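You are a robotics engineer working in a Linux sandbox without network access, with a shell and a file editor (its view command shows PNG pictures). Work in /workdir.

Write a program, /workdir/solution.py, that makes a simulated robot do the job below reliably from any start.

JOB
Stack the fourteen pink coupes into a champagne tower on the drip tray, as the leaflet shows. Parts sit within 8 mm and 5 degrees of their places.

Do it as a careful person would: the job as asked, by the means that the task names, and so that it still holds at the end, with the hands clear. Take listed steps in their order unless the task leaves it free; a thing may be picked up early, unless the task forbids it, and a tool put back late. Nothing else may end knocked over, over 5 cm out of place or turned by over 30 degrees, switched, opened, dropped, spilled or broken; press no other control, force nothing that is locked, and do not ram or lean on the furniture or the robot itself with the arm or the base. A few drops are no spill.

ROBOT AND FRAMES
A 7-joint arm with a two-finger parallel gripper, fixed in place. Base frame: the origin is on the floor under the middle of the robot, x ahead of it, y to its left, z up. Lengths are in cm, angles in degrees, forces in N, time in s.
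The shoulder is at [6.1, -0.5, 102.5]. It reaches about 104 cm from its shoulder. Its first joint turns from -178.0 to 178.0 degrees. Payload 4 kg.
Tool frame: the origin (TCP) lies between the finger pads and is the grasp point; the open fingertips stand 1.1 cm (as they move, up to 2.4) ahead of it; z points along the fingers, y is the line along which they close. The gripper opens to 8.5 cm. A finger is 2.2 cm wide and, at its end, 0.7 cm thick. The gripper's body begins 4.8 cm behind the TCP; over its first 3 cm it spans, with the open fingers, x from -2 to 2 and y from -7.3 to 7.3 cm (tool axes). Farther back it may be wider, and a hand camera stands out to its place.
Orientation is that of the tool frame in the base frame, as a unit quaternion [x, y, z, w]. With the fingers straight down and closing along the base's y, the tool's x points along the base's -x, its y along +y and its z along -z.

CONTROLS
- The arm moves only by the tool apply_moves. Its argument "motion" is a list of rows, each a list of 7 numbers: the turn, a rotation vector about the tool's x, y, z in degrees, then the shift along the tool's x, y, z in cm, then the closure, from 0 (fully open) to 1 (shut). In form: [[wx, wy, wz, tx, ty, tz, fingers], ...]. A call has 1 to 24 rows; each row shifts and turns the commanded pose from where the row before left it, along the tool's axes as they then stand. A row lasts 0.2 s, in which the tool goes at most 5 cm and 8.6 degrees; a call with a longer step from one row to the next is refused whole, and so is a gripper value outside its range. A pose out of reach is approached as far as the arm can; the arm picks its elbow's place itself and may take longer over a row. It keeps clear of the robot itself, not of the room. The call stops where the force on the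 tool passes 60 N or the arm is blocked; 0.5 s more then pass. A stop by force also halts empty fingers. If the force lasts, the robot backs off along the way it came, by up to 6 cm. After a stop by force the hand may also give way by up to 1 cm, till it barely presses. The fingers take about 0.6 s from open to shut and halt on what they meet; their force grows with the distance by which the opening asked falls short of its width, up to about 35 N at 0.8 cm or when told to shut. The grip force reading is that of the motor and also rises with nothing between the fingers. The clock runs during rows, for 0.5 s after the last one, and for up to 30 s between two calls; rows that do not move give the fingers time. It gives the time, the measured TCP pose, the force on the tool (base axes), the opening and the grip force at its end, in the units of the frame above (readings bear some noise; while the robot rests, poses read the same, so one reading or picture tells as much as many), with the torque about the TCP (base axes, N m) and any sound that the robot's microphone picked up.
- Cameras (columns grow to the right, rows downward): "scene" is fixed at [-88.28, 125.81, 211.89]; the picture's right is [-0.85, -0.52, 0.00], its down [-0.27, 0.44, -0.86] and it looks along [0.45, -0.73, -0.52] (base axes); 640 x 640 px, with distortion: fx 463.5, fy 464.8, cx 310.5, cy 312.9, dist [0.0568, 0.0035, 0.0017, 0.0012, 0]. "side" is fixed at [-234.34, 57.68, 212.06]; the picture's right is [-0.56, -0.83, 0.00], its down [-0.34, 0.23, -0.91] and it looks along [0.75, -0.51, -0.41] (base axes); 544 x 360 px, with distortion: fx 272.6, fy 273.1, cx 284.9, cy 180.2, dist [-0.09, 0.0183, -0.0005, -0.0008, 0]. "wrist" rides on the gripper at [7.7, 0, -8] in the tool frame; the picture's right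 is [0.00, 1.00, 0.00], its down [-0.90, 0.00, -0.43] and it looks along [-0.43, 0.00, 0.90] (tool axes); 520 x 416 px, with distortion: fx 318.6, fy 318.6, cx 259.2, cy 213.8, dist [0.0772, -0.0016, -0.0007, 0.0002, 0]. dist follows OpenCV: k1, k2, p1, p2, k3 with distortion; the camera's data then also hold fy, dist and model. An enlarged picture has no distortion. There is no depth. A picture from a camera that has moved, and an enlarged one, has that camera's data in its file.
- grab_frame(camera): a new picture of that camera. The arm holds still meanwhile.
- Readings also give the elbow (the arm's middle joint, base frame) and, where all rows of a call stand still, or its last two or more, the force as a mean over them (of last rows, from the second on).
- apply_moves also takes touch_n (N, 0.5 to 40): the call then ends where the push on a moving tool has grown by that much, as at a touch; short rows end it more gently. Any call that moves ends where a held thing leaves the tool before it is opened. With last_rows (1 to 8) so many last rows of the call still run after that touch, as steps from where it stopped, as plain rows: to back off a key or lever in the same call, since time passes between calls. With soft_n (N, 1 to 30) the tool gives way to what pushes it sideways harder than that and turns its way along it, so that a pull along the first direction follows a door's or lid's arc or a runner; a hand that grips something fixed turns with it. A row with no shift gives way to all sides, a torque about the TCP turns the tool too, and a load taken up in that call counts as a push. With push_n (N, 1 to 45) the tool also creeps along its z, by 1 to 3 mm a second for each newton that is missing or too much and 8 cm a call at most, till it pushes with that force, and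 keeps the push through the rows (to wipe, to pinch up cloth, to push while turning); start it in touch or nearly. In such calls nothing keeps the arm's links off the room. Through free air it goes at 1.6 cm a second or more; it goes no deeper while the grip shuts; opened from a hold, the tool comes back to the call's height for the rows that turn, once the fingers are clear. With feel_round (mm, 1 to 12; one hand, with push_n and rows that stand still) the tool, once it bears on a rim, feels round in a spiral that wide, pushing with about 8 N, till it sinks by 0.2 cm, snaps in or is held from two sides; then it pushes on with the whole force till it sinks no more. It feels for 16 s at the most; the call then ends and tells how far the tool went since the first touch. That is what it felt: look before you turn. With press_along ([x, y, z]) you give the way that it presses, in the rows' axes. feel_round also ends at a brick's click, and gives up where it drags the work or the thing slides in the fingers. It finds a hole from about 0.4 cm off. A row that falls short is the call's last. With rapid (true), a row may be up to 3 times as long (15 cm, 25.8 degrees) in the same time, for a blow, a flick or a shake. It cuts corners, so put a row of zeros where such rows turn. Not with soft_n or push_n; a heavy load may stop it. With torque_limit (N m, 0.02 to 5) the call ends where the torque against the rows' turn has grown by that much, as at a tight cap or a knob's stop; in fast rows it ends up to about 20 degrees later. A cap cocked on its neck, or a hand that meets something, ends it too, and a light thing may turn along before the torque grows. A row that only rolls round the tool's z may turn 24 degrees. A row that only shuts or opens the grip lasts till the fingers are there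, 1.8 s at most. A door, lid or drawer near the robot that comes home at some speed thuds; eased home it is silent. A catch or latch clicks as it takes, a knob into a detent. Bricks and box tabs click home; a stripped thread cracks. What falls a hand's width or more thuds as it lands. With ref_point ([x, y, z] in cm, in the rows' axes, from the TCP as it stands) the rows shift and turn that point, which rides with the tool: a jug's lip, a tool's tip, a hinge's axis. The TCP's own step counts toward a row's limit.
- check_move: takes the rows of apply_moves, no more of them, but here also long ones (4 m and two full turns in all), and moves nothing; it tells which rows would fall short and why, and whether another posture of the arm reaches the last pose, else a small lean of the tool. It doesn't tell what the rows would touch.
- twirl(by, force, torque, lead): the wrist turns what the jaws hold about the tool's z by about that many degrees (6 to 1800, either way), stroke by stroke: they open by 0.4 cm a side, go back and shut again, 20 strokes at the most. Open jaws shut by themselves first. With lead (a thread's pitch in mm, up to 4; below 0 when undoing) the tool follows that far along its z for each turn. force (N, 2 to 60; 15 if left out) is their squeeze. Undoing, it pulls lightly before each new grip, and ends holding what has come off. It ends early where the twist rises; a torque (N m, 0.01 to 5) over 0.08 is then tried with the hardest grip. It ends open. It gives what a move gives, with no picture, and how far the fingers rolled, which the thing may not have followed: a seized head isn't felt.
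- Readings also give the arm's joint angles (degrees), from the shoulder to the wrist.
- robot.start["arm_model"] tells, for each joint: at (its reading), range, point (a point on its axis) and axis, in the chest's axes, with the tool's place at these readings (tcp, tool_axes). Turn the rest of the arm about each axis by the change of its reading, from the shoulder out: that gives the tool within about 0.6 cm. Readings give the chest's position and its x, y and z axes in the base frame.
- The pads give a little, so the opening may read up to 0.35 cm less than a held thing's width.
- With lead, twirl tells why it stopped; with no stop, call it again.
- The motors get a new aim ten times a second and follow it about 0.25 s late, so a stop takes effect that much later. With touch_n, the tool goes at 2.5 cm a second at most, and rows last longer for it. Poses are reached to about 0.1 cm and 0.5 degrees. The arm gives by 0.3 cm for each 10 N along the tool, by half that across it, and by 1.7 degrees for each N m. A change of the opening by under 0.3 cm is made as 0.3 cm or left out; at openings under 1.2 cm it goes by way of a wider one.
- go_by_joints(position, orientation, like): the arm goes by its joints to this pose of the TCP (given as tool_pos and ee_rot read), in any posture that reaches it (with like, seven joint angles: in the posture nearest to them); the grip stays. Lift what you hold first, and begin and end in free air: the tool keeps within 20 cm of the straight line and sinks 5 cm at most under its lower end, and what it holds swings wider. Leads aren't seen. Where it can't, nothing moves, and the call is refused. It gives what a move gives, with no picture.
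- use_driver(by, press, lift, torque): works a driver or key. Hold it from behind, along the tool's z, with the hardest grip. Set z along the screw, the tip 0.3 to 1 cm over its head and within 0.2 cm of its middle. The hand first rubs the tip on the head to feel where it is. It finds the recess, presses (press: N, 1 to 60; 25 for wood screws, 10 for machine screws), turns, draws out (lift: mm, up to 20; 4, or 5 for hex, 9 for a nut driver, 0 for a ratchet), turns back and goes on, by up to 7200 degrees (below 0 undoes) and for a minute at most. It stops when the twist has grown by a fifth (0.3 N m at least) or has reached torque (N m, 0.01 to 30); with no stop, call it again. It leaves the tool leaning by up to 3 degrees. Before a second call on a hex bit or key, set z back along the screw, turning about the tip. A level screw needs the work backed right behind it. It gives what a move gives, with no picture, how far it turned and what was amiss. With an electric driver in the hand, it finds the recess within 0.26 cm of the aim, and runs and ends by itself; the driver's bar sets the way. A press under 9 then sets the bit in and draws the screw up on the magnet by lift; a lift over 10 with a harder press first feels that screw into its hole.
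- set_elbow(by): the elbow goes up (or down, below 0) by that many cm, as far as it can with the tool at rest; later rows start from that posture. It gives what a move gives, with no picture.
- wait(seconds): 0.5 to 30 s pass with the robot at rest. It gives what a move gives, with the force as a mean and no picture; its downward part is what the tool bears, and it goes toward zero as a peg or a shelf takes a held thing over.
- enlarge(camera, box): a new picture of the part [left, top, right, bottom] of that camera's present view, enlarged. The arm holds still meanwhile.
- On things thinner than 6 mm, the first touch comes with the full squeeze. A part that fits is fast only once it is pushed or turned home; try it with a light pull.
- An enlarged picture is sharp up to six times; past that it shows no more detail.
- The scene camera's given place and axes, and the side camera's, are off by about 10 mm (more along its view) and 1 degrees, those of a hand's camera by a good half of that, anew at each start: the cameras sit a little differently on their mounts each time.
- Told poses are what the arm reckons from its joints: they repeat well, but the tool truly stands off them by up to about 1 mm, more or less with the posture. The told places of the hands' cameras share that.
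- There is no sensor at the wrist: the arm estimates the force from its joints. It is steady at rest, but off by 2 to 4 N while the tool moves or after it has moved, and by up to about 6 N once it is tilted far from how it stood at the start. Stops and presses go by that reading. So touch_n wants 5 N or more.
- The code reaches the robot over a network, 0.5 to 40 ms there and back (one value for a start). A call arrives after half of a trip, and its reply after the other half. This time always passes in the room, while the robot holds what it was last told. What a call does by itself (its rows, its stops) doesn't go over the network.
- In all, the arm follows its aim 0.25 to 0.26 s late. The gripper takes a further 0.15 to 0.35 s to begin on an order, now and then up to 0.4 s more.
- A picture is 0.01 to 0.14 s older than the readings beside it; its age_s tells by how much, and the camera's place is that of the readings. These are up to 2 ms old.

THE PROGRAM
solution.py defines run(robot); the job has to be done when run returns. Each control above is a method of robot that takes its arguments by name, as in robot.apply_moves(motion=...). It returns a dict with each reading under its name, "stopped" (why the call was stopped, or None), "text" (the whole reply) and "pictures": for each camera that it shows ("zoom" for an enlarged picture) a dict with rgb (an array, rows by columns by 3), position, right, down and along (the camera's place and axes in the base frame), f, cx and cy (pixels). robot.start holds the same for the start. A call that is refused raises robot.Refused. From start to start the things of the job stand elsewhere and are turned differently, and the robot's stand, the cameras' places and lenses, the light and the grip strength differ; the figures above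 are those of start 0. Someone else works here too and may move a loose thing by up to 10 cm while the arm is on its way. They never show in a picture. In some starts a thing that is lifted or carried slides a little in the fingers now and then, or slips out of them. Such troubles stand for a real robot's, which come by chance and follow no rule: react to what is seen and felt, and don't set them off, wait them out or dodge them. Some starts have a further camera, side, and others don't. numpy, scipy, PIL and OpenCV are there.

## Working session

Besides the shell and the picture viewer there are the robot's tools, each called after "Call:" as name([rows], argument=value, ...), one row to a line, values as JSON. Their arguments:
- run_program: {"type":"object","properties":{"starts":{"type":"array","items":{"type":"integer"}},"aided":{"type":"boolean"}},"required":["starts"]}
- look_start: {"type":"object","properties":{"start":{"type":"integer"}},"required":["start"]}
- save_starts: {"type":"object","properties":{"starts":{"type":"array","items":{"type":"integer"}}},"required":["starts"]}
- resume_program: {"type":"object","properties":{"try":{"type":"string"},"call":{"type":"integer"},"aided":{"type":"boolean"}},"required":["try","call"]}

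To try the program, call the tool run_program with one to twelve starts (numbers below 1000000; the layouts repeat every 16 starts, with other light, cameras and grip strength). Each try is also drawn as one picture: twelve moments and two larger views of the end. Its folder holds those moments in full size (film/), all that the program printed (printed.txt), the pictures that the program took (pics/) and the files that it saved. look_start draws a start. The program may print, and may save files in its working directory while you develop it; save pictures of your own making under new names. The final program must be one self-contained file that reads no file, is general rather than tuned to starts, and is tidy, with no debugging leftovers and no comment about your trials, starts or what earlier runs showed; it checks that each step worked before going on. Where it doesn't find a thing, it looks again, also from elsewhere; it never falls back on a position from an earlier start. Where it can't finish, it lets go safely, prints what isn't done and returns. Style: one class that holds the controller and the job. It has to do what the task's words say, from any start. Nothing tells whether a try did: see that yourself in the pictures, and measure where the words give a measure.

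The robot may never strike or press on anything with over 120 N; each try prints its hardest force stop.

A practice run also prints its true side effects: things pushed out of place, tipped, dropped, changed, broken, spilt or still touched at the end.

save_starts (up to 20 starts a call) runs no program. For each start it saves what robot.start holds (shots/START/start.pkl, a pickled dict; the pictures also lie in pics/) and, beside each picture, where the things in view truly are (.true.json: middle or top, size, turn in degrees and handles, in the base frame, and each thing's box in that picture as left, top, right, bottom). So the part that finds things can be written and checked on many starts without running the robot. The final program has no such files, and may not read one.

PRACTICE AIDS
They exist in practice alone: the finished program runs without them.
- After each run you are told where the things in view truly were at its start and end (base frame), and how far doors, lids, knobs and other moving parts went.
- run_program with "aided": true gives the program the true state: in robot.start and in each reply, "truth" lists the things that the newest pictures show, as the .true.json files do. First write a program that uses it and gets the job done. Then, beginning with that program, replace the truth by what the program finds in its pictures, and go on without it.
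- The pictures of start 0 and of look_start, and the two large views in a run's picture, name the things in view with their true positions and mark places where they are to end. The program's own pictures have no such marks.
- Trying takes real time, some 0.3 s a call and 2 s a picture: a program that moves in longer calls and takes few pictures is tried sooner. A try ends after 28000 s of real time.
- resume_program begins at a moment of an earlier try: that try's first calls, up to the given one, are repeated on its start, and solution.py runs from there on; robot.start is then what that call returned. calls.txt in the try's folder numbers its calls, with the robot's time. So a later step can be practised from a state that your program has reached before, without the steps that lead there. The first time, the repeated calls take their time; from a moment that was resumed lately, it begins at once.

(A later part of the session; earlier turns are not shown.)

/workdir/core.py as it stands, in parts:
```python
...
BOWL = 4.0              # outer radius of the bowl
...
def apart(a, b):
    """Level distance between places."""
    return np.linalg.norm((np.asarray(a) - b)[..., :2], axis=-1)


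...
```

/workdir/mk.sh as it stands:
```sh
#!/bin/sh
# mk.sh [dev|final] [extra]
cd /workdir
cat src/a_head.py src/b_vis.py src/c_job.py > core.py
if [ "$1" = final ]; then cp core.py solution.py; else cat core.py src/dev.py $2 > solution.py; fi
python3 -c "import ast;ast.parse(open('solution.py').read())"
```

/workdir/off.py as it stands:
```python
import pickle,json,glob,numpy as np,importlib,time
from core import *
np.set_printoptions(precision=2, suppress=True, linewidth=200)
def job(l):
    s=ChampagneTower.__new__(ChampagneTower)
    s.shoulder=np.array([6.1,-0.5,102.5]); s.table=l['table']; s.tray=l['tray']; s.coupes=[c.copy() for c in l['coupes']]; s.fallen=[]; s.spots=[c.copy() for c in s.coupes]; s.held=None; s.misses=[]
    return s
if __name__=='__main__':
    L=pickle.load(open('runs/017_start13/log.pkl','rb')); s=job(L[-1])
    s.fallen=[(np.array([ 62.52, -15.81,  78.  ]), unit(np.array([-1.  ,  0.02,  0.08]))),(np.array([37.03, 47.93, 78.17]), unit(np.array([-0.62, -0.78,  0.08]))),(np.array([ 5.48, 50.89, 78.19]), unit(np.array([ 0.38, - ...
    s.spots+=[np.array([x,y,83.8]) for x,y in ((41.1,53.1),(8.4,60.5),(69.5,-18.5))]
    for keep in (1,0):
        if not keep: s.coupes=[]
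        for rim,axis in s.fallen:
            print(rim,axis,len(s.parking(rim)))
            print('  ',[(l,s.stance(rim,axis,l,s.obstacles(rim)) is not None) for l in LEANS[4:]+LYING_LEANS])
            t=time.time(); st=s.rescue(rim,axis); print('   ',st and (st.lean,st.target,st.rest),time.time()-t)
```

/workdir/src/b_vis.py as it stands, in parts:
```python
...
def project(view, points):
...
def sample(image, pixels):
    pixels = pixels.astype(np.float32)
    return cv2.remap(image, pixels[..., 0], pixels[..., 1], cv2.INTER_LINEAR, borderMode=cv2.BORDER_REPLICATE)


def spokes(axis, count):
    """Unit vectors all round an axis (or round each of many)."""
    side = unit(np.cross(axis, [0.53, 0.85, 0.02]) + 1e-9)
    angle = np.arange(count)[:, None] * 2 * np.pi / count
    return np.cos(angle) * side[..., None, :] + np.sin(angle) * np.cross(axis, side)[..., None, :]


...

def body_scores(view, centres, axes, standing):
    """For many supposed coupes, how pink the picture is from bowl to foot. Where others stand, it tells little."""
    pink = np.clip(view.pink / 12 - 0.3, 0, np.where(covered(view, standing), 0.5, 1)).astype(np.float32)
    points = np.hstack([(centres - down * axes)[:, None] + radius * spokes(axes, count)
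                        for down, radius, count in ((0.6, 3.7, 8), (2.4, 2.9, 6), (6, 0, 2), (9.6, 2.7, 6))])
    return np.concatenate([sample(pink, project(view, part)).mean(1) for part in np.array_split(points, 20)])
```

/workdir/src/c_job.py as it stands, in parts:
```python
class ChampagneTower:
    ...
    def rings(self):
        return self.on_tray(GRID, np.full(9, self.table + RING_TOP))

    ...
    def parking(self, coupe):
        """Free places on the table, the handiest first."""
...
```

```bash
cd /workdir && sed -n 1,400p src/c_job.py
```

```text
class ChampagneTower:
    """The controller and the job."""

    class Upset(Exception):
        """Things are not as they were thought to be: clear the hand and take stock again."""

    def __init__(self, robot):
        self.robot = robot
        model = robot.start["arm_model"]
        self.shoulder = np.array(robot.start["chest position"]) + [*model["point"][0][:2], model["point"][1][2]]
        self.closure = OPEN
        self.mount = np.zeros(6)    # correction of the wrist camera's told place and axes
        self.table = None           # height of the table top
        self.tray = None            # x, y, and the bearing from its front to its back
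        self.coupes = []            # all that stand upright, on the table or in the tower
        self.fallen = []            # place and axis of those that don't
        self.spots = []             # where coupes have stood on the table
        self.misses = []            # where and with what lean coupes were sought and not gripped
        self.held = None            # middle and axis of the held rim, in the tool's frame
        self.step = None            # the step for which it was picked up
        self.note(robot.start, True)

    # ---- Moving

    def note(self, reply, halted):
        """Takes in the readings and keeps track of the commanded pose, from which rows count."""
        self.reading = reply
        self.place = np.array(reply["tool_pos"], float)
        self.axes = Rotation.from_quat(reply["ee_rot"]).as_matrix()
        if not halted:
            slack, twist = self.place - self.aim[0], turn_of(self.axes @ self.aim[1].T)
            halted = np.linalg.norm(slack) > 0.4 or np.linalg.norm(twist) > np.radians(1.5)
        self.aim = (self.place, self.axes) if halted else (self.aim[0] + 0.35 * slack,
                                                           rotation(0.35 * twist) @ self.aim[1])

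    def send(self, poses, touch=None):
        """Goes through the poses, a row each, and comes to rest. Tells whether a touch ended it."""
        poses = poses + poses[-1:]
        options = {"touch_n": touch} if touch else {}
        for first in range(0, len(poses), 24):
            rows = []
            for place, axes in poses[first:first + 24]:
                turn, shift = turn_of(self.aim[1].T @ axes), self.aim[1].T @ (place - self.aim[0])
                rows.append([*np.degrees(turn).tolist(), *shift.tolist(), self.closure])
                self.aim = place, axes
            reply = self.robot.apply_moves(motion=rows, **options)
            self.note(reply, bool(reply["stopped"]))
            if self.held and ("left the tool" in (reply["stopped"] or "") or reply["grip_width"] < BOWL_WIDTHS[0]):
                self.held = None
                raise self.Upset("a coupe slipped out of the fingers")
            if reply["stopped"] and touch:
                return True
            if np.linalg.norm(self.place - place) > 1 or np.linalg.norm(turn_of(self.axes.T @ axes)) > 0.06:
                raise self.Upset("the arm fell short of a pose")
        return False

    def leg(self, start, end, pace):
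        """Poses from start to end. They swing round the base, and the wrist turns the way it has room."""
        def polar(place, axes):
            azimuth, yaw = self.azimuth(place), bearing(axes[:, 1]) + 90
            return (np.array([azimuth, apart(place, self.shoulder), place[2], wrapped(yaw - azimuth)]),
                    rotation(-np.radians(yaw) * UP) @ axes)
        (a, tilt), (b, last_tilt) = polar(*start), polar(*end)
        change, nod = b - a, turn_of(tilt.T @ last_tilt)
        length = np.linalg.norm([np.radians(change[0]) * max(a[1], b[1]), change[1], change[2]])
        angle = np.hypot(change[0] + change[3], np.degrees(np.linalg.norm(nod)))
        count = int(max(np.ceil(length / pace), np.ceil(angle / min(7, 2.2 * pace + 1)), 1))
        steps = np.r_[0.35, 0.7, np.ones(count - 2), 0.7, 0.35] if count > 2 else np.ones(count)
        poses = []
        for share in np.cumsum(steps) / steps.sum():
            azimuth, radius, z, yaw = a + share * change
            poses.append((np.r_[self.shoulder[:2], z] + radius * heading(azimuth),
                          rotation(np.radians(azimuth + yaw) * UP) @ tilt @ rotation(share * nod)))
        return poses

    def move(self, place, axes=None, pace=2.0, touch=None):
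        return self.send(self.leg(self.aim, (place, self.aim[1] if axes is None else axes), pace), touch)

    def fly(self, place, axes):
        """Goes there over the top of everything, and crosses on the near side of the leaflet."""
        level = self.top() + 6 if self.held is None else self.carry_level() - (axes @ self.held[0])[2]
        stops = [self.aim, (place, axes)]
        if apart(place, self.aim[0]) > 3:
            ends = [(np.r_[p[:2], max(p[2], level)], r) for p, r in stops]
            inner = [(p - max(apart(p, self.shoulder) - 66, 0) * heading(self.azimuth(p)), r) for p, r in ends]
            crossing = inner if apart(place, self.aim[0]) > 15 else []
            stops = [stops[0], ends[0], *crossing, ends[1], stops[1]]
        poses = [self.aim]
        for stop in stops[1:]:
            if np.linalg.norm(stop[0] - poses[-1][0]) > 0.5 or stop is stops[-1]:
                for pose in self.leg(poses[-1], stop, 4.0 if self.held is None else 2.8):
                    poses += self.leg(poses[-1], self.drawn_in(*pose) if pose[0][2] > level - 1 else pose, 4.6)
        self.send(poses[1:])

    def fingers(self, closure):
        self.closure = closure
        self.note(self.robot.apply_moves(motion=[[0, 0, 0, 0, 0, 0, closure]]), False)

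    def wait(self, seconds):
        self.note(self.robot.wait(seconds=seconds), False)

    def ready(self):
        """Lifts the empty hand and takes up a posture with the elbow up and the wrist in mid-range."""
        level = self.shoulder[2] + 12
        while self.place[2] < level - 3:
            before = self.place[2]
            way = UP - (apart(self.place, self.shoulder) > 55 and self.place[2] > self.top() + 3) * heading(
                self.azimuth(self.place))
            self.note(self.robot.apply_moves(motion=[[0, 0, 0, *(self.axes.T @ way * 2).tolist(), self.closure]] * 3), True)
            if self.place[2] < before + 1:
                break
        azimuth = float(np.clip(self.azimuth(self.place), -45, 60))
        place = np.r_[self.shoulder[:2], level] + 45 * heading(azimuth)
        self.note(self.robot.go_by_joints(position=place.tolist(), like=[azimuth, 3, 0, 95, 0, 57, 0],
                                          orientation=Rotation.from_matrix(attitude(azimuth, 25)).as_quat().tolist()),
                  True)

    def untwist(self):
        """Goes back to the ready posture if the shoulder's joints have wound up against each other."""
        joints = self.reading["joint angles"]
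        if abs(joints[2]) > 65 or abs(joints[0] - self.azimuth(self.place - HAND * self.axes[:, 2])) > 50:
            self.ready()

    # ---- Where things are

    def azimuth(self, place):
        return bearing(place - self.shoulder)

    def reaches(self, place, axes):
        """Whether the arm, with its elbow up, is long enough for that pose and its wrist bends far enough."""
        wrist = place - HAND * axes[:, 2] - self.shoulder
        span = np.linalg.norm(wrist)
        if not STRETCH[0] < span < STRETCH[1]:
            return False
        sag = np.arccos((FOREARM ** 2 + span ** 2 - UPPER_ARM ** 2) / (2 * FOREARM * span))
        forearm = tilted(bearing(wrist), np.degrees(np.arccos(wrist[2] / span) + sag))
        return forearm @ axes[:, 2] > np.cos(np.radians(WRIST_BEND))

    def drawn_in(self, place, axes):
        """The pose, shifted level towards the shoulder by as much as the arm is too short for it."""
        wrist = place - HAND * axes[:, 2] - self.shoulder
        excess = np.linalg.norm(wrist[:2]) - np.sqrt(max(STRETCH[1] ** 2 - wrist[2] ** 2, 0))
        return place - max(excess, 0) * heading(bearing(wrist)), axes

    def top(self):
        """Height of the highest rim, or of the highest that there could be."""
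        if self.table is None:
            return self.shoulder[2] - 10
        return max([self.table + TRAY_FLOOR + HEIGHT] + [coupe[2] for coupe in self.coupes])

    def carry_level(self):
        """Height of a carried rim: the foot clears all rims, even if it slides down in the fingers."""
        return self.top() + HEIGHT + 4

    def on_tray(self, pitches, z):
        back = heading(self.tray[2])
        return np.r_[self.tray[:2], 0] + PITCH * (pitches[:, :1] * back + pitches[:, 1:2] * np.cross(UP, back)) + np.outer(z, UP)

    def rings(self):
        return self.on_tray(GRID, np.full(9, self.table + RING_TOP))

    def slots(self):
        return self.on_tray(SLOTS, self.table + TRAY_FLOOR + HEIGHT * (SLOTS[:, 2] + 1))

    def off_tray(self, places):
        """How far places lie outside the tray's edge."""
        back = heading(self.tray[2])
        return np.abs((places - np.r_[self.tray[:2], 0]) @ np.array([back, np.cross(UP, back)]).T).max(-1) - TRAY_HALF

    def loose(self):
        return [coupe for coupe in self.coupes if self.off_tray(coupe) > 0]

    def without(self, coupe):
        return [other for other in self.coupes if other is not coupe]

    def obstacles(self, coupe=None):
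        """All but that coupe as the tops of bowl-wide columns; a fallen one makes two."""
        return self.without(coupe) + [rim - down * axis + radius * UP for rim, axis in self.fallen if rim is not coupe
                                      for down, radius in ((1, BOWL), (HEIGHT - 2, FOOT))]

    def borne_by(self, coupe):
        return [other for other in self.coupes if 2 < other[2] - coupe[2] < HEIGHT + 2 and apart(other, coupe) < BOWL + FOOT]

    # ---- Seeing

    def look(self):
        return make_view(self.robot.grab_frame(camera="wrist")["pictures"]["wrist"], self.mount)

    def look_from(self, place, axes):
        """A picture from that pose, or from as near to it as the arm gets."""
        self.untwist()
        with suppress(self.Upset):
            self.fly(place, axes)
        return self.look()

    def look_at(self, point, distance, turn=0, lean=25):
        """A picture with the point a little above its middle, clear of the fingers."""
        axes = attitude(self.azimuth(point) + turn, lean)
        place = point - axes @ (CAMERA + distance * unit(np.array([-0.33, 0, 0.94])))
        place[2] = max(place[2], self.top() + 6, self.table + LEAFLET_TOP + 3)
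        for _ in range(40):
            if not self.reaches(place, axes):
                place += np.sign(50 - np.linalg.norm(place - HAND * axes[:, 2] - self.shoulder)) * heading(self.azimuth(point))
        return self.look_from(place, axes)

    def sweep(self, stands):
        """Pictures straight down from (azimuth, radius) over the table."""
        return [self.look_from(self.shoulder + radius * heading(azimuth) + 10 * UP,
                               attitude(azimuth, 25 + 0.4 * (radius - 51))) for azimuth, radius in stands]

    @staticmethod
    def circles(view, z, radius, least=0.6):
        """Fits of the gold circles that a picture shows at about that height."""
        fits = [fit_circle(view, guess[:3], UP, radius, (1, 1, 0, 0, 0, 0.2))
                for guess in level_circles(view, z, radius, 0.75 * least)]
        return [fit for fit in fits if fit.share >= least and abs(fit.radius / radius - 1) < 0.06]

    def sightings(self, views, z, radius):
        """The circles of several pictures, grouped by place: lists of (view, fit)."""
        groups = []
        for view in views:
            for fit in self.circles(view, z, radius):
                group = next((g for g in groups if apart(g[0][1].centre, fit.centre) < 3), None)
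                if group is None:
                    groups.append([(view, fit)])
                else:
                    group.append((view, fit))
        return groups

    @staticmethod
    def middle_of(group):
        weights = [fit.share ** 4 / np.sum((view.place - fit.centre) ** 2) for view, fit in group]
        return np.average([fit.centre for _, fit in group], axis=0, weights=weights)

    def find_table(self, views):
        """The table's height, from the size at which the rims appear."""
        def merit(z):
            return sum(np.sum(level_circles(view, z, RIM_LINE, 0.5, 0.16)[:, 3]) for view in views[::2])
        z = max(self.shoulder[2] - np.arange(8, 30, 2.0), key=merit)
        heights = [view.place[2] - (view.place[2] - z) * RIM_LINE / fit.radius
                   for view in views for fit in self.circles(view, z, RIM_LINE)]
        if len(heights) >= 3:
            self.table = np.median(heights) - HEIGHT

    def find_tray(self, views):
        """Finds the three by three rings. Tells whether it did."""
        rings = np.array([self.middle_of(g) for g in self.sightings(views, self.table + RING_TOP, RING)])
        best = 6, None
        for middle in rings:
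            for other in rings[np.abs(apart(rings, middle) - PITCH) < 1]:
                back = unit(other - middle)
                pitches = (rings - middle) @ np.array([back, np.cross(UP, back)]).T / PITCH
                match = np.linalg.norm(pitches[:, None] - GRID, axis=2).min(1) < 0.2
                if match.sum() > best[0]:
                    best = match.sum(), (np.round(pitches[match]) @ [1, 1j], rings[match, :2] @ [1, 1j])
        if best[1] is None:
            return False
        grid, seen = best[1]
        turn, middle = np.linalg.lstsq(np.c_[grid, np.ones(len(grid))], seen, rcond=None)[0]
        facing = self.azimuth(np.array([middle.real, middle.imag, 0])) if self.tray is None else self.tray[2]
        self.tray = np.array([middle.real, middle.imag, facing + wrapped(np.degrees(np.angle(turn)) - facing, 90)])
        return True

    def calibrate(self, views):
        """Solves for the camera's mount, the table's height and the tray, so that all pictures agree."""
        rims = [g for g in self.sightings(views, self.table + HEIGHT, RIM_LINE) if len(g) > 1]
        marks = [(9 + i, view, fit) for i, group in enumerate(rims) for view, fit in group]
        for view in views:
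            for fit in self.circles(view, self.table + RING_TOP, RING):
                misses = apart(self.rings(), fit.centre)
                if misses.min() < 2.5:
                    marks.append((misses.argmin(), view, fit))
        rays = [unit((fit.centre - view.place) @ view.axes) for _, view, fit in marks]

        def misses(x):
            self.mount, self.table, self.tray = x[:6].copy(), x[6], x[7:10].copy()
            points = np.vstack([self.rings(), np.c_[x[10:].reshape(-1, 2), np.full(len(rims), self.table + HEIGHT)]])
            for view in views:
                mounted(view, self.mount)
            seen = np.array([(points[i] - view.place) @ view.axes for i, view, _ in marks])
            return np.r_[320 * (unit(seen) - rays)[:, :2].ravel(), 0.3 * x[:3], 20 * x[3:6]]
        start = np.r_[self.mount, self.table, self.tray, np.ravel([self.middle_of(g)[:2] for g in rims])]
        misses(least_squares(misses, start, loss="soft_l1", f_scale=0.5).x)

    def shows(self, view, centre, radius):
        """The fit of a circle that is expected there, or None."""
        if not inside(view, project(view, centre), 0):
            return None
        fit = fit_circle(view, centre, UP, radius, (0.5, 0.5, 0, 0, 0, 0.04))
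        return fit if fit.share > 0.45 else None

    def rim_near(self, view, centre):
        """The middle of the clearly seen rim at or near that place, or None."""
        fit = self.shows(view, centre, RIM_LINE)
        fits = [fit] if fit and fit.share > 0.65 else self.circles(view, centre[2], RIM_LINE)
        return next((fit.centre for fit in fits if apart(fit.centre, centre) < 3), None)

    def tray_stays(self, view):
        """Whether the rings or the tower's rims show where they were."""
        marks = [(ring, RING) for ring in self.rings()] + [(c, RIM_LINE) for c in self.coupes if self.off_tray(c) < 0]
        fits = [(self.shows(view, *mark), mark[0]) for mark in marks]
        misses = [apart(fit.centre, centre) for fit, centre in fits if fit]
        return len(misses) >= 2 and np.median(misses) < 0.35

    def take_stock(self):
        """Looks over the whole table: finds the tray and all coupes."""
        self.ready()
        views = self.sweep([(a, 62) for a in (-50, -20, 10, 40, 70)] + [(a, 40) for a in (80, 40, 0, -40)])
        further = [[(-80, 62)] + [(a, 34) for a in (-65, -20, 20, 60, 105)] + [(105, 62)],
                   [(a, 52) for a in (140, 90, 55, 25, -5, -35, -65, -110)]]
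        while not self.read_table(views) and further:
            views += self.sweep(further.pop(0))

    def read_table(self, views):
        """Reads the pictures and takes closer ones of the tray. Tells whether all is accounted for."""
        if self.table is None:
            self.find_table(views)
        if self.tray is None:
            if self.table is None or not self.find_tray(views):
                return False
            middle = self.rings()[4]
            views += [self.look_at(middle, 34, turn, lean) for turn, lean in ((-100, 0), (0, 0), (100, 0), (60, 30))]
            self.calibrate(views)
            self.calibrate(views)
        elif not any(self.tray_stays(view) for view in views):
            views.append(self.look_at(self.rings()[4], 42))
            self.find_tray(views)
        loose = [c for c in map(self.middle_of, self.sightings(views, self.table + HEIGHT, RIM_LINE)) if self.off_tray(c) > 0]
        self.spots += [coupe.copy() for coupe in loose]
        self.coupes = loose + [coupe for coupe in self.coupes if self.off_tray(coupe) <= 0]
        if len(self.coupes) != COUNT or len(loose) < COUNT:
            self.read_tower()
        self.fallen = []
        for stray in self.strays(views)[:COUNT - len(self.coupes) + 2]:
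            if len(self.coupes) + len(self.fallen) < COUNT and all(apart(rim - 3 * axis, stray) > 7 for rim, axis in self.fallen):
                self.find_fallen(stray)
        return len(self.coupes) + len(self.fallen) >= COUNT

    def read_tower(self):
        """Measures all coupes on the tray afresh. One that is hidden under those it bears counts as it was."""
        slots, before = self.slots(), self.coupes
        self.coupes = self.loose() + [slots[-1]]
        views = [self.look_at(slots[-1] - 14 * UP, 36, turn) for turn in (-80, 0, 80)]
        self.coupes = self.loose()
        for z in np.unique(slots[:, 2])[::-1]:
            self.coupes += [c for c in map(self.middle_of, self.sightings(views, z, RIM_LINE)) if self.off_tray(c) < 0]
            for slot in slots[slots[:, 2] == z]:
                if self.borne_by(slot) and np.linalg.norm(self.coupes - slot, axis=1).min() > BOWL:
                    self.coupes.append(next((c for c in before if np.linalg.norm(c - slot) < 1), slot))

    def strays(self, views):
        """Where the pictures, beside the fingers, show pink that no standing coupe accounts for; the likeliest first."""
        xs, ys = np.meshgrid(np.arange(-40.0, 100), np.arange(-100.0, 100))
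        points = self.shoulder * [1, 1, 0] + np.stack([xs, ys, np.full_like(xs, self.table + BOWL - 0.5)], -1)
        pink, count = np.zeros_like(xs), np.full_like(xs, 0.3)
        for view in views:
            pixels = project(view, points)
            free = inside(view, pixels) & (sample(covered(view, [(c, UP) for c in self.coupes]), pixels) == 0)
            free &= (pixels[..., 1] < 0.68 * view.size[1]) | (np.abs(pixels[..., 0] / view.size[0] - 0.5) < 0.2)
            pink += free * np.clip(sample(view.pink, pixels) / 12 - 0.6, 0, 1)
            count += free
        merit = cv2.GaussianBlur(pink / count, (0, 0), 2) * (np.hypot(xs, ys) < 95)
        peaks = (merit > 0.25) & (merit == maximum_filter(merit, 13))
        return points[peaks][np.argsort(-merit[peaks])]

    def find_fallen(self, near):
        """Looks from all sides for a coupe that lies, leans or was overlooked near that place, and notes it."""
        radius = float(apart(near, self.shoulder))
        stands = [(-100, 0)] + [(0, 42)] * (radius > 48) + [(0, 0)] * (radius < 62) + [(100, 0)]
        views = [self.look_at(near, 36, *stand) for stand in stands]
        draw, count = np.random.default_rng(0), 160000
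        yaw = draw.uniform(0, 2 * np.pi, count)
        tilt = np.radians(np.where(draw.random(count) < 0.75, draw.normal(LYING, 6, count), draw.uniform(8, 80, count)))
        height = np.maximum(HEIGHT * np.cos(tilt) + FOOT * np.sin(tilt), BOWL) + draw.exponential(0.4, count)
        axes = np.c_[np.sin(tilt) * np.cos(yaw), np.sin(tilt) * np.sin(yaw), np.cos(tilt)]
        centres = np.c_[draw.normal((near + 2 * axes)[:, :2], 2.2), self.table + height]
        others = [(coupe, UP) for coupe in self.coupes] + self.fallen
        new = np.all([np.linalg.norm(centres - rim, axis=1) > BOWL for rim in [self.shoulder] + [o[0] for o in others]], 0)

        def merit(centres, axes, sigma):
            return np.mean([rim_scores(view, centres, axes, sigma) + 0.8 * body_scores(view, centres, axes, others)
                            for view in views], 0)
        rim, axis = search_rim(merit, centres[new], axes[new])
        score = np.mean([rim_scores(view, rim[None], axis[None], 1.5) for view in views])
        if score > 0.25 and axis[2] > np.cos(np.radians(6)) and self.off_tray(rim) > FOOT:
            self.coupes.append(np.r_[rim[:2], self.table + HEIGHT])
        elif score > 0.25:
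            self.fallen.append((rim, axis))

    def follow(self, view):
        """Updates the coupes on the table from a picture; one that was moved is the one that is missed."""
        found = [fit.centre for fit in self.circles(view, self.table + HEIGHT, RIM_LINE) if self.off_tray(fit.centre) > 0]
        missed = [c for c in self.loose() if not found or apart(found, c).min() > 1]
        for centre in found:
            known = [c for c in self.loose() if apart(c, centre) <= 1] or [c for c in missed if apart(c, centre) < 11.5]
            if known:
                coupe = min(known, key=lambda c: apart(c, centre) + 10 * (not inside(view, project(view, c), 40)))
                missed = [c for c in missed if c is not coupe]
                coupe[:] = centre
        return missed
```

```bash
cd /workdir && sed -n 400,760p src/c_job.py
```

```text
        return missed

    def measure_held(self):
        """Finds how the coupe sits in the fingers now. It may have slid along the pads or swung between them."""
        view = self.look()
        centre, axis = self.place + self.axes @ self.held[0], self.axes @ self.held[1]
        pads = np.mgrid[-1.5:1.5:0.1, 0:1, -3.3:1.6:0.1].reshape(3, -1).T + self.held[0] * [0, 1, 0]
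        pads = self.place + pads @ self.axes.T

        def search(angle):
            swung = rotation(angle * self.axes[:, 1]) @ axis
            slid, _ = search_rim(partial(rim_scores, view), pads, np.tile(swung, (len(pads), 1)), False)
            return fit_coupe(view, slid, swung)
        fit = fit_coupe(view, centre, axis)
        if fit.rim < 0.72 or fit.foot < 0.5 or np.linalg.norm(fit.centre - centre) > 0.35:
            fit = max(fit, search(0), key=lambda f: f.rim + f.foot + 0.1 * (f is fit))
        if fit.foot < 0.5 or fit.rim < 0.5:
            clear = [f for f in map(search, np.linspace(-0.9, 0.9, 12)) if f.foot > 0.6 and f.rim > max(0.65, fit.rim - 0.1)]
            fit = max(clear, key=lambda f: f.rim + f.foot, default=fit)
        if fit.rim > 0.5:
            self.held = self.axes.T @ (fit.centre - self.place), self.axes.T @ fit.axis
        return view

    # ---- Planning

    @staticmethod
    def seat(lean):
        """Where a rim is to sit in the tool's frame: as deep in the fingers as that lean allows."""
        return np.array([np.clip(lean / 45, -0.45, 0.45), 0, -np.interp(abs(lean), (10, 34, 58, 70), (2.3, 1.8, 0.6, 0.3))])

    def room(self, points, others):
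        """The least gap between points of the hand and the table, the tray and the obstacles."""
        gap = np.min(points[:, 2] - self.table - TRAY_EDGE * (np.abs(self.off_tray(points)) < 1.5))
        if not len(others):
            return gap
        beside = apart(points[:, None], np.array(others)) - BOWL
        above = points[:, None, 2] - np.array(others)[:, 2]
        return min(gap, np.where(above > 0, np.hypot(np.maximum(beside, 0), above), beside).min())

    def stance(self, rim, axis, lean, others):
        """The best axes for the hand round a rim at that lean, or None where it has no room or reach."""
        best, azimuth, frame = (0, None), self.azimuth(rim), swing(UP, axis)
        for yaw in azimuth + np.arange(-180, 180, 5):
            axes = frame @ attitude(yaw, lean)
            place = rim - axes @ self.seat(lean)
            turn, roll = abs(wrapped(bearing(axes[:, 1]) + 90 - azimuth)), abs(axes[2, 1])
            if (turn <= WRIST_TURN and roll < 0.62 and axes[2, 2] < -0.35 and self.reaches(place, axes)
                    and self.reaches(place + max(self.carry_level() - rim[2], 4) * UP, axes)):
                room = self.room(place + HULL @ axes.T, others)
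                merit = 1 + min(room, 1.5) - 0.002 * turn - roll
                if room > 0.4 and merit > best[0]:
                    best = merit, axes
        return best[1]

    def failed_leans(self, coupe):
        return [lean for place, lean in self.misses if apart(place, coupe) < 2]

    def plan(self, coupe, targets, axis=UP, leans=LEANS, rest=UP):
        """A step that takes the coupe to one of the targets, with the first lean that serves and has not failed."""
        others = self.obstacles(coupe)
        for lean in sorted(leans, key=self.failed_leans(coupe).count):
            take = self.stance(coupe, axis, lean, others)
            for target in targets if take is not None else ():
                give = self.stance(target, rest, lean, others)
                if give is not None:
                    return SimpleNamespace(coupe=coupe, axis=axis, lean=lean, take=take,
                                           target=target, rest=rest, give=give)
        return None

    def parking(self, coupe):
        """Free places on the table, the handiest first."""
        others = self.obstacles(coupe) + [self.shoulder]
        grid = [np.r_[self.shoulder[:2], self.table + HEIGHT] + radius * heading(azimuth)
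                for radius in range(42, 67, 4) for azimuth in range(-90, 120, 4)]
        free = [s for s in self.spots + grid if self.off_tray(s) > 4.5 and apart(others, s).min() > 9.5 and self.on_table([s])]
        places = []
        for spot in sorted(free, key=lambda s: abs(apart(s, self.shoulder) - 58) + 0.1 * apart(s, coupe)
                           - min(apart(others, s).min(), 16)):
            if all(apart(spot, place) > 6 for place in places):
                places.append(spot)
        return places

    def on_table(self, places, margin=0.1):
        """Whether places lie within the part of the table that things were seen to stand on."""
        outline = cv2.convexHull(np.float32(np.array(self.spots + list(self.rings()))[:, :2]))
        return all(cv2.pointPolygonTest(outline, tuple(place[:2].tolist()), True) > -margin for place in places)

    def rescue(self, rim, axis):
        """A step that stands a fallen coupe up, or else one that lays it where and how that can be done."""
        spots, others = self.parking(rim)[:6], self.obstacles(rim)
        step = self.plan(rim, spots, axis)
        for spot, turn in product(spots, (60, -60, 90, -90, 120, -120)):
            rest = tilted(self.azimuth(spot) + turn, LYING)
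            target = np.r_[spot[:2] + 0.5 * HEIGHT * rest[:2], self.table + BOWL]
            ends = np.array([target, target - HEIGHT * rest])
            free = self.on_table(ends, 2) and self.off_tray(ends).min() > BOWL and all(apart(ends, o).min() > 9 for o in others)
            if step is None and free and any(self.stance(target, rest, lean, others) is not None for lean in LEANS[5:8]):
                step = self.plan(rim, [target], axis, LYING_LEANS, rest)
        return step

    def make_room(self, rim, axis):
        """A step that takes away one of the coupes that keep the hand from a fallen one."""
        standing = self.coupes
        near = sorted((c for c in standing if apart(c, rim) < 25), key=lambda c: apart(c, rim))
        for count, coupe in enumerate(near, 1):
            self.coupes = [c for c in standing if apart(c, rim) >= 25] + near[count:]
            freed = self.rescue(rim, axis)
            self.coupes = standing
            if freed:
                while self.borne_by(coupe):
                    coupe = self.borne_by(coupe)[0]
                spots = [spot for spot in self.parking(coupe) if apart(spot, rim) > 26]
                return next(filter(None, (self.plan(c, spots) for c in [coupe] + near if not self.borne_by(c))), None)
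        return None

    def target_in(self, index, coupe):
        """The slot, shifted a little where a neighbour stands too close, in a list; none if something is in the way."""
        slot, others = self.slots()[index], self.obstacles(coupe)
        target = slot.copy()
        for other in others * 2:
            if abs(other[2] - slot[2]) < 2 and 6 < apart(other, target) < PITCH - 0.15:
                target[:2] = other[:2] + (PITCH - 0.15) * unit((target - other)[:2])
        target = slot + (target - slot) * min(1, 0.25 / max(apart(target, slot), 1e-6))
        blocked = any(other[2] > slot[2] - HEIGHT + 2 and apart(other, target) < 2 * BOWL - 0.4 for other in others)
        return [] if blocked else [target]

    def slot_of(self, coupe):
        misses = np.linalg.norm(self.slots() - coupe, axis=1)
        return misses.argmin(), misses.min()

    def review(self):
        """The empty slots, and the coupes on the tray that sit in none."""
        filled, astray = set(), []
        for coupe in self.coupes:
            slot, miss = self.slot_of(coupe)
            if miss < (SEATED_BELOW if self.borne_by(coupe) else SEATED):
                filled.add(slot)
            elif self.off_tray(coupe) <= 0:
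                astray.append(coupe)
        return [slot for slot in range(COUNT) if slot not in filled], astray

    def choices(self):
        """Steps that would bring the tower on, the best first; None for each that can't be done."""
        for rim, axis in self.fallen:
            yield self.rescue(rim, axis)
        for rim, axis in self.fallen:
            yield self.make_room(rim, axis)
        empty, astray = self.review()
        if astray:
            sore = max(astray, key=lambda c: c[2])
            if not self.borne_by(sore):
                yield self.plan(sore, self.target_in(empty[0], sore) if empty else [])
                yield self.plan(sore, self.parking(sore))
        else:
            sore = self.slots()[empty[0]]
            # Far coupes need a leaning hand, so they go first, while the tray has room for it.
            loose = sorted(self.loose(), key=lambda c: (len(self.failed_leans(c)), -apart(c, self.shoulder)))
            targets = self.target_in(empty[0], None)
            for coupe in loose:
                yield self.plan(coupe, targets)
            for coupe in loose:
                yield self.plan(coupe, [spot for spot in self.parking(coupe)[:4] if self.plan(spot, targets)])
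        # What stands higher up and in the way is taken down.
        for coupe in sorted(self.coupes, key=lambda c: apart(c, sore)):
            if coupe[2] > sore[2] + 2 and not self.borne_by(coupe):
                yield self.plan(coupe, self.parking(coupe))

    # ---- Handling

    def pick(self, step):
        """Grips the coupe. Tells whether it did; if it has moved, its new place is noted instead."""
        coupe, axis, axes = step.coupe, step.axis, step.take
        back = unit(UP - axes[2, 1] * axes[:, 1])
        planned, reach = coupe.copy(), axes @ self.seat(step.lean)
        self.untwist()
        for height, leeway in ((13, 1.0), (5, 0.35)):
            self.fly(coupe - reach + height * back, axes)
            view = self.look()
            if axis is not UP:
                fit = fit_circle(view, coupe, axis, RIM_LINE, (0.3, 0.3, 0.1, 0.03, 0.03, 0))
                if fit.share < 0.3:
                    raise self.Upset("a fallen coupe has rolled on")
            else:
                if height > 5 and self.off_tray(coupe) > 0:
                    self.follow(view)
                fit = self.shows(view, coupe, RIM_LINE)
                if not fit or fit.share < 0.65 * fit.seen or apart(fit.centre, planned) > leeway:
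                    self.find_again(coupe)
                    return False
            coupe[:] = planned = fit.centre
            if self.room(coupe - reach + HULL @ axes.T, self.obstacles(coupe)) < 0.25:
                return False
        self.move(coupe - reach + 4.2 * back, axes)
        if self.move(coupe - reach, axes, 0.5, touch=8) and self.place[2] > (coupe - reach)[2] + 0.4:
            self.move(coupe - reach + 6 * back, axes)
            return False
        self.fingers(SHUT_ON_BOWL)
        if not BOWL_WIDTHS[0] < self.reading["grip_width"] < BOWL_WIDTHS[1]:
            raise self.Upset("the fingers missed a bowl")
        self.held = self.axes.T @ (coupe - self.place) * [1, axis is UP, 1], self.axes.T @ axis
        self.coupes, self.fallen = self.without(coupe), [f for f in self.fallen if f[0] is not coupe]
        return True

    def find_again(self, coupe):
        """Looks from higher up for a coupe that is not where it was, until it stands still."""
        if self.off_tray(coupe) > 0:
            view = self.look_at(coupe, 32)
            for _ in range(8):
                missed = self.follow(view)
                if any(c is coupe for c in missed):
                    break
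                before = coupe.copy()
                self.wait(0.6)
                view = self.look()
                fit = self.shows(view, before, RIM_LINE)
                if fit and apart(fit.centre, before) < 0.1:
                    return
        raise self.Upset("a coupe is not where it was")

    def pose_for(self, rim, axes, rest=UP):
        """The tool's pose, near those axes, in which the held coupe has that place and axis."""
        axes = swing(axes @ self.held[1], rest) @ axes
        return rim - axes @ self.held[0], axes

    def lay_down(self, rim, axes, rest):
        """Lowers the held coupe on its side by touch, lets go and looks where it has come to rest."""
        place, axes = self.pose_for(rim, axes, rest)
        self.move(place + 2 * UP, axes, 1.0)
        self.move(place - 0.6 * UP, axes, 0.25, touch=5)
        self.held = None
        self.fingers(OPEN)
        self.move(self.aim[0] + 8 * unit(UP - axes[2, 1] * axes[:, 1]), None, 1.2)
        self.find_fallen(rim - 2 * rest)

    def set_down(self, rim, axes):
        """Lowers the held coupe by touch, lets go once it stands as it should, and checks it from above."""
        for attempt in range(5):
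            place, axes = self.pose_for(rim, axes)
            self.move(np.r_[place[:2], max(self.aim[0][2], place[2] + 1)], axes, 1.0)
            if self.aim[0][2] < place[2] + 1.2 or not self.move(place + 0.9 * UP, axes, 0.5, touch=8):
                self.move(place - 0.4 * UP, axes, 0.2, touch=5)
            self.measure_held()
            centre, axis = self.place + self.axes @ self.held[0], self.axes @ self.held[1]
            down = centre[2] - rim[2] < 0.35 + 0.1 * attempt
            if down and max(apart(centre, rim), apart(centre - HEIGHT * axis, rim)) < 0.22 + 0.08 * attempt:
                break
            self.move(self.place + 1.5 * UP, None, 0.6)
            self.measure_held()
        else:
            raise self.Upset("a coupe would not stand in its place")
        self.held = None
        self.fingers(OPEN)
        coupe = rim.copy()
        self.coupes.append(coupe)
        self.move(self.aim[0] + 4.5 * UP, None, 1.2)
        return coupe

    def check(self, coupe):
        """Measures a coupe that was just set down, and those round it."""
        self.move(self.aim[0] + 8 * UP, None, 3.0)
        view = self.look()
        centre = self.rim_near(view, coupe)
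        if centre is None:
            view = self.look_at(coupe, 28)
            centre = self.rim_near(view, coupe)
        if centre is None:
            raise self.Upset("a coupe does not stand where it was set")
        coupe[:] = centre
        for other in self.without(coupe):
            fit = self.shows(view, other, RIM_LINE) if abs(other[2] - coupe[2]) < 1 and apart(other, coupe) < 13 else None
            if fit and fit.share > 0.6 and apart(fit.centre, other) > 0.3:
                other[:] = fit.centre

    def put(self, rim, axes, rest):
        """Carries the held coupe over that place and puts it down there."""
        self.fly(*self.pose_for(np.r_[rim[:2], max(self.carry_level(), rim[2] + 4)], axes, rest))
        if rest is not UP:
            return self.lay_down(rim, axes, rest)
        view = self.measure_held()
        if self.off_tray(rim) < 0 and not self.tray_stays(view):
            raise self.Upset("the tray is not where it was")
        self.check(self.set_down(rim, axes))

    def carry_out(self, step):
        """Takes one coupe to its target. If it slides badly on being lifted, it is set back for a new grip."""
        self.misses.append((step.coupe.copy(), step.lean))
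        if not self.pick(step):
            return
        self.misses.pop()
        self.step, gripped = step, self.held
        self.move(self.aim[0] + max(self.carry_level() - step.coupe[2], 4) * UP, None, 1.2)
        self.measure_held()
        slid = np.linalg.norm(self.held[0] - gripped[0]) > 1.5 or self.held[1] @ gripped[1] < np.cos(np.radians(7))
        if slid and step.axis is UP:
            self.put(step.coupe, step.take, UP)
        else:
            self.put(step.target, step.give, step.rest)

    def clear_hand(self):
        """Puts a held coupe back where it came from, and opens the fingers."""
        if self.held:
            self.put(self.step.coupe, self.step.take, self.step.axis)
        self.fingers(OPEN)

    def withdraw(self):
        """Puts back what is still held, or else lowers it until it touches; lets go and lifts the hand clear."""
        with suppress(self.Upset, self.robot.Refused):
            self.clear_hand()
        with suppress(self.Upset, self.robot.Refused):
            if self.held:
                self.move(np.r_[self.place[:2], self.table + BOWL - 1], None, 0.5, touch=6)
        with suppress(self.Upset, self.robot.Refused):
            self.held = None
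            self.fingers(OPEN)
            self.ready()

    # ---- The job

    def build(self):
        """Works from what was seen until the tower is whole."""
        if self.tray is None:
            raise self.Upset("the tray was not found")
        for _ in range(4 * COUNT):
            if self.review() == ([], []):
                self.read_tower()
                if self.review() == ([], []):
                    return
                raise self.Upset("the tower is not as it was built")
            step = next(filter(None, self.choices()), None)
            if step is None:
                raise self.Upset("no coupe can be brought to the next place")
            self.carry_out(step)
        raise self.Upset("the coupes will not stay in their places")

    def run(self):
        """Builds the tower. After an upset it goes on from what it then sees, for as long as that gets it further."""
        setbacks, fewest = 0, COUNT
        while setbacks < PATIENCE:
            try:
                self.clear_hand()
                self.take_stock()
                self.build()
                print("The tower of fourteen coupes stands.")
                return
            except (self.Upset, self.robot.Refused) as trouble:
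                print(f"Setback: {trouble}.")
            missing = COUNT if self.tray is None else len(self.review()[0])
            setbacks, fewest = (1, missing) if missing < fewest else (setbacks + 1, fewest)
        self.withdraw()
        print(f"Not done: {missing} of the tower's places are not seen to be filled; {len(self.fallen)} coupes lie fallen.")


def run(robot):
    ChampagneTower(robot).run()
```

```bash
cd /workdir && python3 - <<'E'
p='src/c_job.py'
s=open(p).read()
s=s.replace('''        """A step that stands a fallen coupe up, or else one that lays it where and how that can be done."""
        spots, others''','''        """A step that stands a fallen coupe up, or else one that lays it where and how that can be done."""
        if any(apart(outline(rim, axis), coupe).min() < BOWL - 0.2 and coupe[2] > rim[2] for coupe in self.coupes):
            return None
        spots, others''')
s=s.replace('''spots = [spot for spot in self.parking(coupe) if apart(spot, rim) > 26]''','''spots = sorted((spot for spot in self.parking(coupe) if apart(spot, rim) > 26),
                               key=lambda spot: apart(spot, freed.target) < 18)''')
s=s.replace('''        outline = cv2.convexHull(np.float32(np.array(self.spots + list(self.rings()))[:, :2]))
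        return all(cv2.pointPolygonTest(outline, tuple''','''        border = cv2.convexHull(np.float32(np.array(self.spots + list(self.rings()))[:, :2]))
        return all(cv2.pointPolygonTest(border, tuple''')
s=s.replace("+ 0.8 * body_scores","+ 1.2 * body_scores")
open(p,'w').write(s)
p='src/b_vis.py'
s=open(p).read()
s=s.replace('''def body_scores(''','''def outline(centres, axes):
    """Points on a coupe (or on each of many), from its bowl to its foot."""
    return np.concatenate([(centres - down * axes)[..., None, :] + radius * spokes(axes, count)
                           for down, radius, count in ((0.6, 3.7, 8), (2.4, 2.9, 6), (6, 0, 2), (9.6, 2.7, 6))], -2)


def body_scores(''')
s=s.replace('''    points = np.hstack([(centres - down * axes)[:, None] + radius * spokes(axes, count)
                        for down, radius, count in ((0.6, 3.7, 8), (2.4, 2.9, 6), (6, 0, 2), (9.6, 2.7, 6))])
    return np.concatenate([sample(pink, project(view, part)).mean(1) for part in np.array_split(points, 20)])
''','''    return np.concatenate([sample(pink, project(view, part)).mean(1)
                           for part in np.array_split(outline(centres, axes), 20)])
''')
open(p,'w').write(s)
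E
tail -c 300 src/b_vis.py | cat -A | tail -5; ./mk.sh dev; cat t17.py; cat src/dev.py; nproc
```

```text
    pink = np.clip(view.pink / 12 - 0.3, 0, np.where(covered(view, standing), 0.5, 1)).astype(np.float32)$
    return np.concatenate([sample(pink, project(view, part)).mean(1)$
                           for part in np.array_split(outline(centres, axes), 20)])$
$
$
from off import *
import collections,multiprocessing as mp,sys,time
LL=[next(x for x in pickle.load(open(r+'/log.pkl','rb')) if len(x['coupes'])>=14) for r in sorted(glob.glob('runs/023_*'))]
def body(r,a):
    return [(r-1.2*a,3.9),(r-2.5*a,3.),(r-5*a,.6),(r-7*a,.6)]+[(r-9.6*a+2.6*s,.6) for s in spokes(a,8)]
def one(seed):
    rng=np.random.default_rng(seed); s=job(LL[seed%12]); n=rng.integers(0,14)
    s.coupes=[c.copy() for c in s.coupes]; s.spots=[c.copy() for c in s.coupes]
    for _ in range(n+1):
        st=next(filter(None,s.choices())); s.coupes=s.without(st.coupe)+[st.target.copy()]
    s.coupes.pop()
    for _ in range(1000):
        m=st.coupe+rng.random()*(st.target-st.coupe)+rng.normal(0,7,3); a=tilted(rng.uniform(0,360),LYING)
        r=m+4.9*a; r[2]=s.table+BOWL+.5*(s.off_tray(r)<0)
        if not s.on_table([m]): continue
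        if all(np.linalg.norm(p-q)>u+v for c in s.coupes for p,u in body(c,UP)[1:] for q,v in body(r,a)): break
    s.fallen=[(r,a)]; steps=[]; t=time.process_time()
    for _ in range(56):
        if s.review()==([],[]): return seed,'ok',len(steps)-14+n,time.process_time()-t
        st=next(filter(None,s.choices()),None)
        if st is None: return seed,'stuck',n,len(steps),r.round(0),'rad %.0f'%apart(r,s.shoulder),'rel %.0f'%wrapped(bearing(a)-s.azimuth(r)),'tray %.0f'%s.off_tray(r),len(s.fallen)
        steps.append(st.lean); s.coupes=s.without(st.coupe); s.fallen=[f for f in s.fallen if f[0] is not st.coupe]
        if st.rest is UP: s.coupes.append(st.target.copy())
        else: s.fallen.append((st.target.copy(),st.rest))
    return seed,'loop',n,steps[:20]
if __name__=='__main__':
    R=mp.Pool().map(one,range(int(sys.argv[1])),1)
    print(collections.Counter(r[1] for r in R), sorted(collections.Counter(int(r[2]) for r in R if r[1]=='ok').items()), max(r[3] for r in R if r[1]=='ok'))
    for r in R:
        if r[1]!='ok': print(*r)


# ---------------- practice harness (not part of the final program)
import pickle, time, traceback
np.set_printoptions(precision=2, suppress=True, linewidth=200)
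_f = open('dbg.txt', 'w')
def dbg(*a): print(*a, file=_f, flush=True)
class Spy:
    def __init__(s, robot):
        s.r = robot; s.start = robot.start; s.Refused = robot.Refused; s.n = 0; s.log = []; s.truth = robot.start.get('truth'); s.job = None
    def __getattr__(s, name):
        def call(**kw):
            r = getattr(s.r, name)(**kw); s.n += 1
            s.truth = r.get('truth', s.truth)
            if name == 'grab_frame':
                j = s.job
                s.log.append(dict(tag=[f.name for f in traceback.extract_stack()][-4:-2], n=s.n, truth=s.truth, p=j.place, R=j.axes, mount=j.mount, held=j.held, table=j.table, tray=j.tray, coupes=[c.copy() for c in j.coupes],
                                  cam={k: v for k, v in r['pictures']['wrist'].items() if k != 'rgb'}))
            elif 'tool_pos' in r:
                dbg('      #%d' % s.n, name[:5], 't', r['time'], r['tool_pos'], 'q', np.round(r['joint angles']).astype(int), 'F', r['ft_force'], 'w', r['grip_width'], r['gripper_force'], (r['stopped'] or '')[:60], [l for l in r['text'].split('\n') if 'sound' in l or 'short' in l or 'heard' in l] or '')
            else: dbg('      #%d' % s.n, name, r['text'][:300])
            return r
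        return call
class Dev(ChampagneTower):
    def calibrate(s, views):
        super().calibrate(views); dbg('CALIB', s.mount[:3], np.degrees(s.mount[3:]), 'table %.2f' % s.table, s.tray)
    def read_table(s, views):
        r = super().read_table(views); dbg('STOCK', r, len(views), len(s.coupes), np.array(s.coupes).round(1).tolist()); return r
    def read_tower(s):
        super().read_tower(); dbg('TOWER', [(int(k), round(float(m), 2)) for k, m in (s.slot_of(c) for c in s.coupes if s.off_tray(c) < 0)])
    def carry_out(s, step):
        dbg('=== step', step.coupe, '->', step.target, 'slot', s.slot_of(step.target)[0], 'lean', step.lean, 'axis', step.axis, step.rest, 'roll %.2f' % step.take[2, 1], 'turns', [round(wrapped(bearing(a[:, 1]) + 90 - s.azimuth(p))) for a, p in ((step.take, step.coupe), (step.give, step.target))])
        super().carry_out(step)
    def pick(s, step):
        r = super().pick(step)
        if not r: dbg('NOPICK', step.coupe)
        else: s.g0 = s.held
        return r
    def measure_held(s):
        b = s.held; v = super().measure_held(); a = s.axes @ s.held[1]
        f = fit_circle(v, s.place + s.axes @ s.held[0], a, RIM_LINE, (0,) * 6, (0.7,))
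        d = s.held[0] - s.g0[0]
        dbg('   HELD' + (' UNSEEN' if s.held is b else '') + (' SLID' if np.linalg.norm(s.held[0] - b[0]) > .35 else ''), d, 'tilt', np.degrees(a[:2]), 'rim', s.place + s.axes @ s.held[0], 'share %.2f/%.2f foot %.2f' % (f.share, f.seen, fit_foot(v, f.centre, a, .005)[1]))
        return v
    def check(s, coupe):
        super().check(coupe); k, m = s.slot_of(coupe); dbg('   PLACED', k, coupe - s.slots()[k])
    def find_again(s, coupe):
        dbg('FINDAGAIN', coupe); super().find_again(coupe)
    def strays(s, views):
        r = super().strays(views); dbg('STRAYS', r.round(0).tolist()); return r
    def find_fallen(s, near):
        n = len(s.fallen); super().find_fallen(near)
        dbg('LYING', near, s.fallen[n:], [(r - 4.9 * a, np.degrees(np.arccos(a[2]))) for r, a in s.fallen[n:]], [(t['centre'], t['tilt']) for t in s.robot.truth or [] if apart(t['centre'], near) < 8])
    def clear_hand(s):
        dbg('CLEAR'); super().clear_hand()
    def build(s):
        try: super().build()
        except s.Upset as e:
            dbg('UPSET', e); raise
def run(robot):
    spy = Spy(robot); spy.job = Dev(spy)
    try: spy.job.run()
    finally:
        pickle.dump(spy.log, open('log.pkl', 'wb')); dbg('cpu', time.process_time())
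2
```

```bash
cd /workdir && cat t16.py && (time timeout 550 python3 t17.py 150) 2>&1 | tail -20
```

```text
import sys,time
from ff import *
import core
from multiprocessing import Pool
st=pickle.load(open('shots/0/start.pkl','rb'))
class R: start=st; Refused=Exception
def one(c):
    j=core.ChampagneTower(R()); l=c['logs'][-1]
    j.table,j.tray,j.coupes=l['table'],l['tray'],list(l['coupes'])
    vs=iter([view_of(x) for x in c['logs']*2]); j.look_at=lambda *a: next(vs)
    sc=[]; o=core.search_rim
    def spy(*a):
        r=o(*a); sc.append(np.mean([core.rim_scores(view_of(x),r[0][None],r[1][None],1.5) for x in c['logs']])); return r
    core.search_rim=spy
    t=time.process_time(); n=len(j.coupes); j.find_fallen(c['near']); t=time.process_time()-t
    core.search_rim=o
    nums=np.array(re.findall(r'-?\d+\.\d*',c['line']),float)
    old=(nums[3:6]-4.9*nums[6:9]) if '[] [' not in c['line'][:40] and len(nums)>9 else None
    tr=[(np.array(t_['centre']),t_['tilt']) for t_ in (l['truth'] or []) if t_.get('tilt',0)>5]
    s='%s #%d score %.2f t %.1f '%(c['run'][5:],c['n'],sc[0],t)
    if j.fallen:
        r,a=j.fallen[0]; m=r-4.9*a
        s+='mid %s tilt %.0f '%(m.round(1),np.degrees(np.arccos(a[2])))
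        if old is not None: s+='vs old %.1f '%np.linalg.norm(old-m)
        if tr: k=min(tr,key=lambda x:np.linalg.norm(x[0]-m)); s+='vs truth %.1f (tilt %d)'%(np.linalg.norm(k[0]-m),k[1])
    else: s+='upright' if len(j.coupes)>n else 'none'; s+=' old %s truth %s'%(old,tr)
    return s
if __name__=='__main__':
    C=cases(sys.argv[1]); seen={}; D=[]
    for c in C:
        k=(c['run'],tuple((c['near']/3).round())); seen[k]=seen.get(k,0)+1
        if seen[k]<=2: D.append(c)
    with Pool(2) as p:
        for s in p.imap(one,D): print(s)
Counter({'ok': 148, 'loop': 2}) [(1, 32), (2, 46), (3, 26), (4, 23), (5, 9), (6, 2), (7, 4), (8, 1), (9, 2), (11, 1), (14, 1), (15, 1)] 8.043972623000002
86 loop 13 [0, 0, 0, 10, 18, 10, 18, 18, 18, 18, 18, 18, 18, 18, 18, 18, 18, 18, 18, 18]
117 loop 1 [26, 26, 26, 26, 26, 26, 26, 26, 26, 26, 26, 26, 26, 26, 26, 26, 26, 26, 26, 26]

real	2m55.176s
user	5m33.950s
sys	0m0.136s
```

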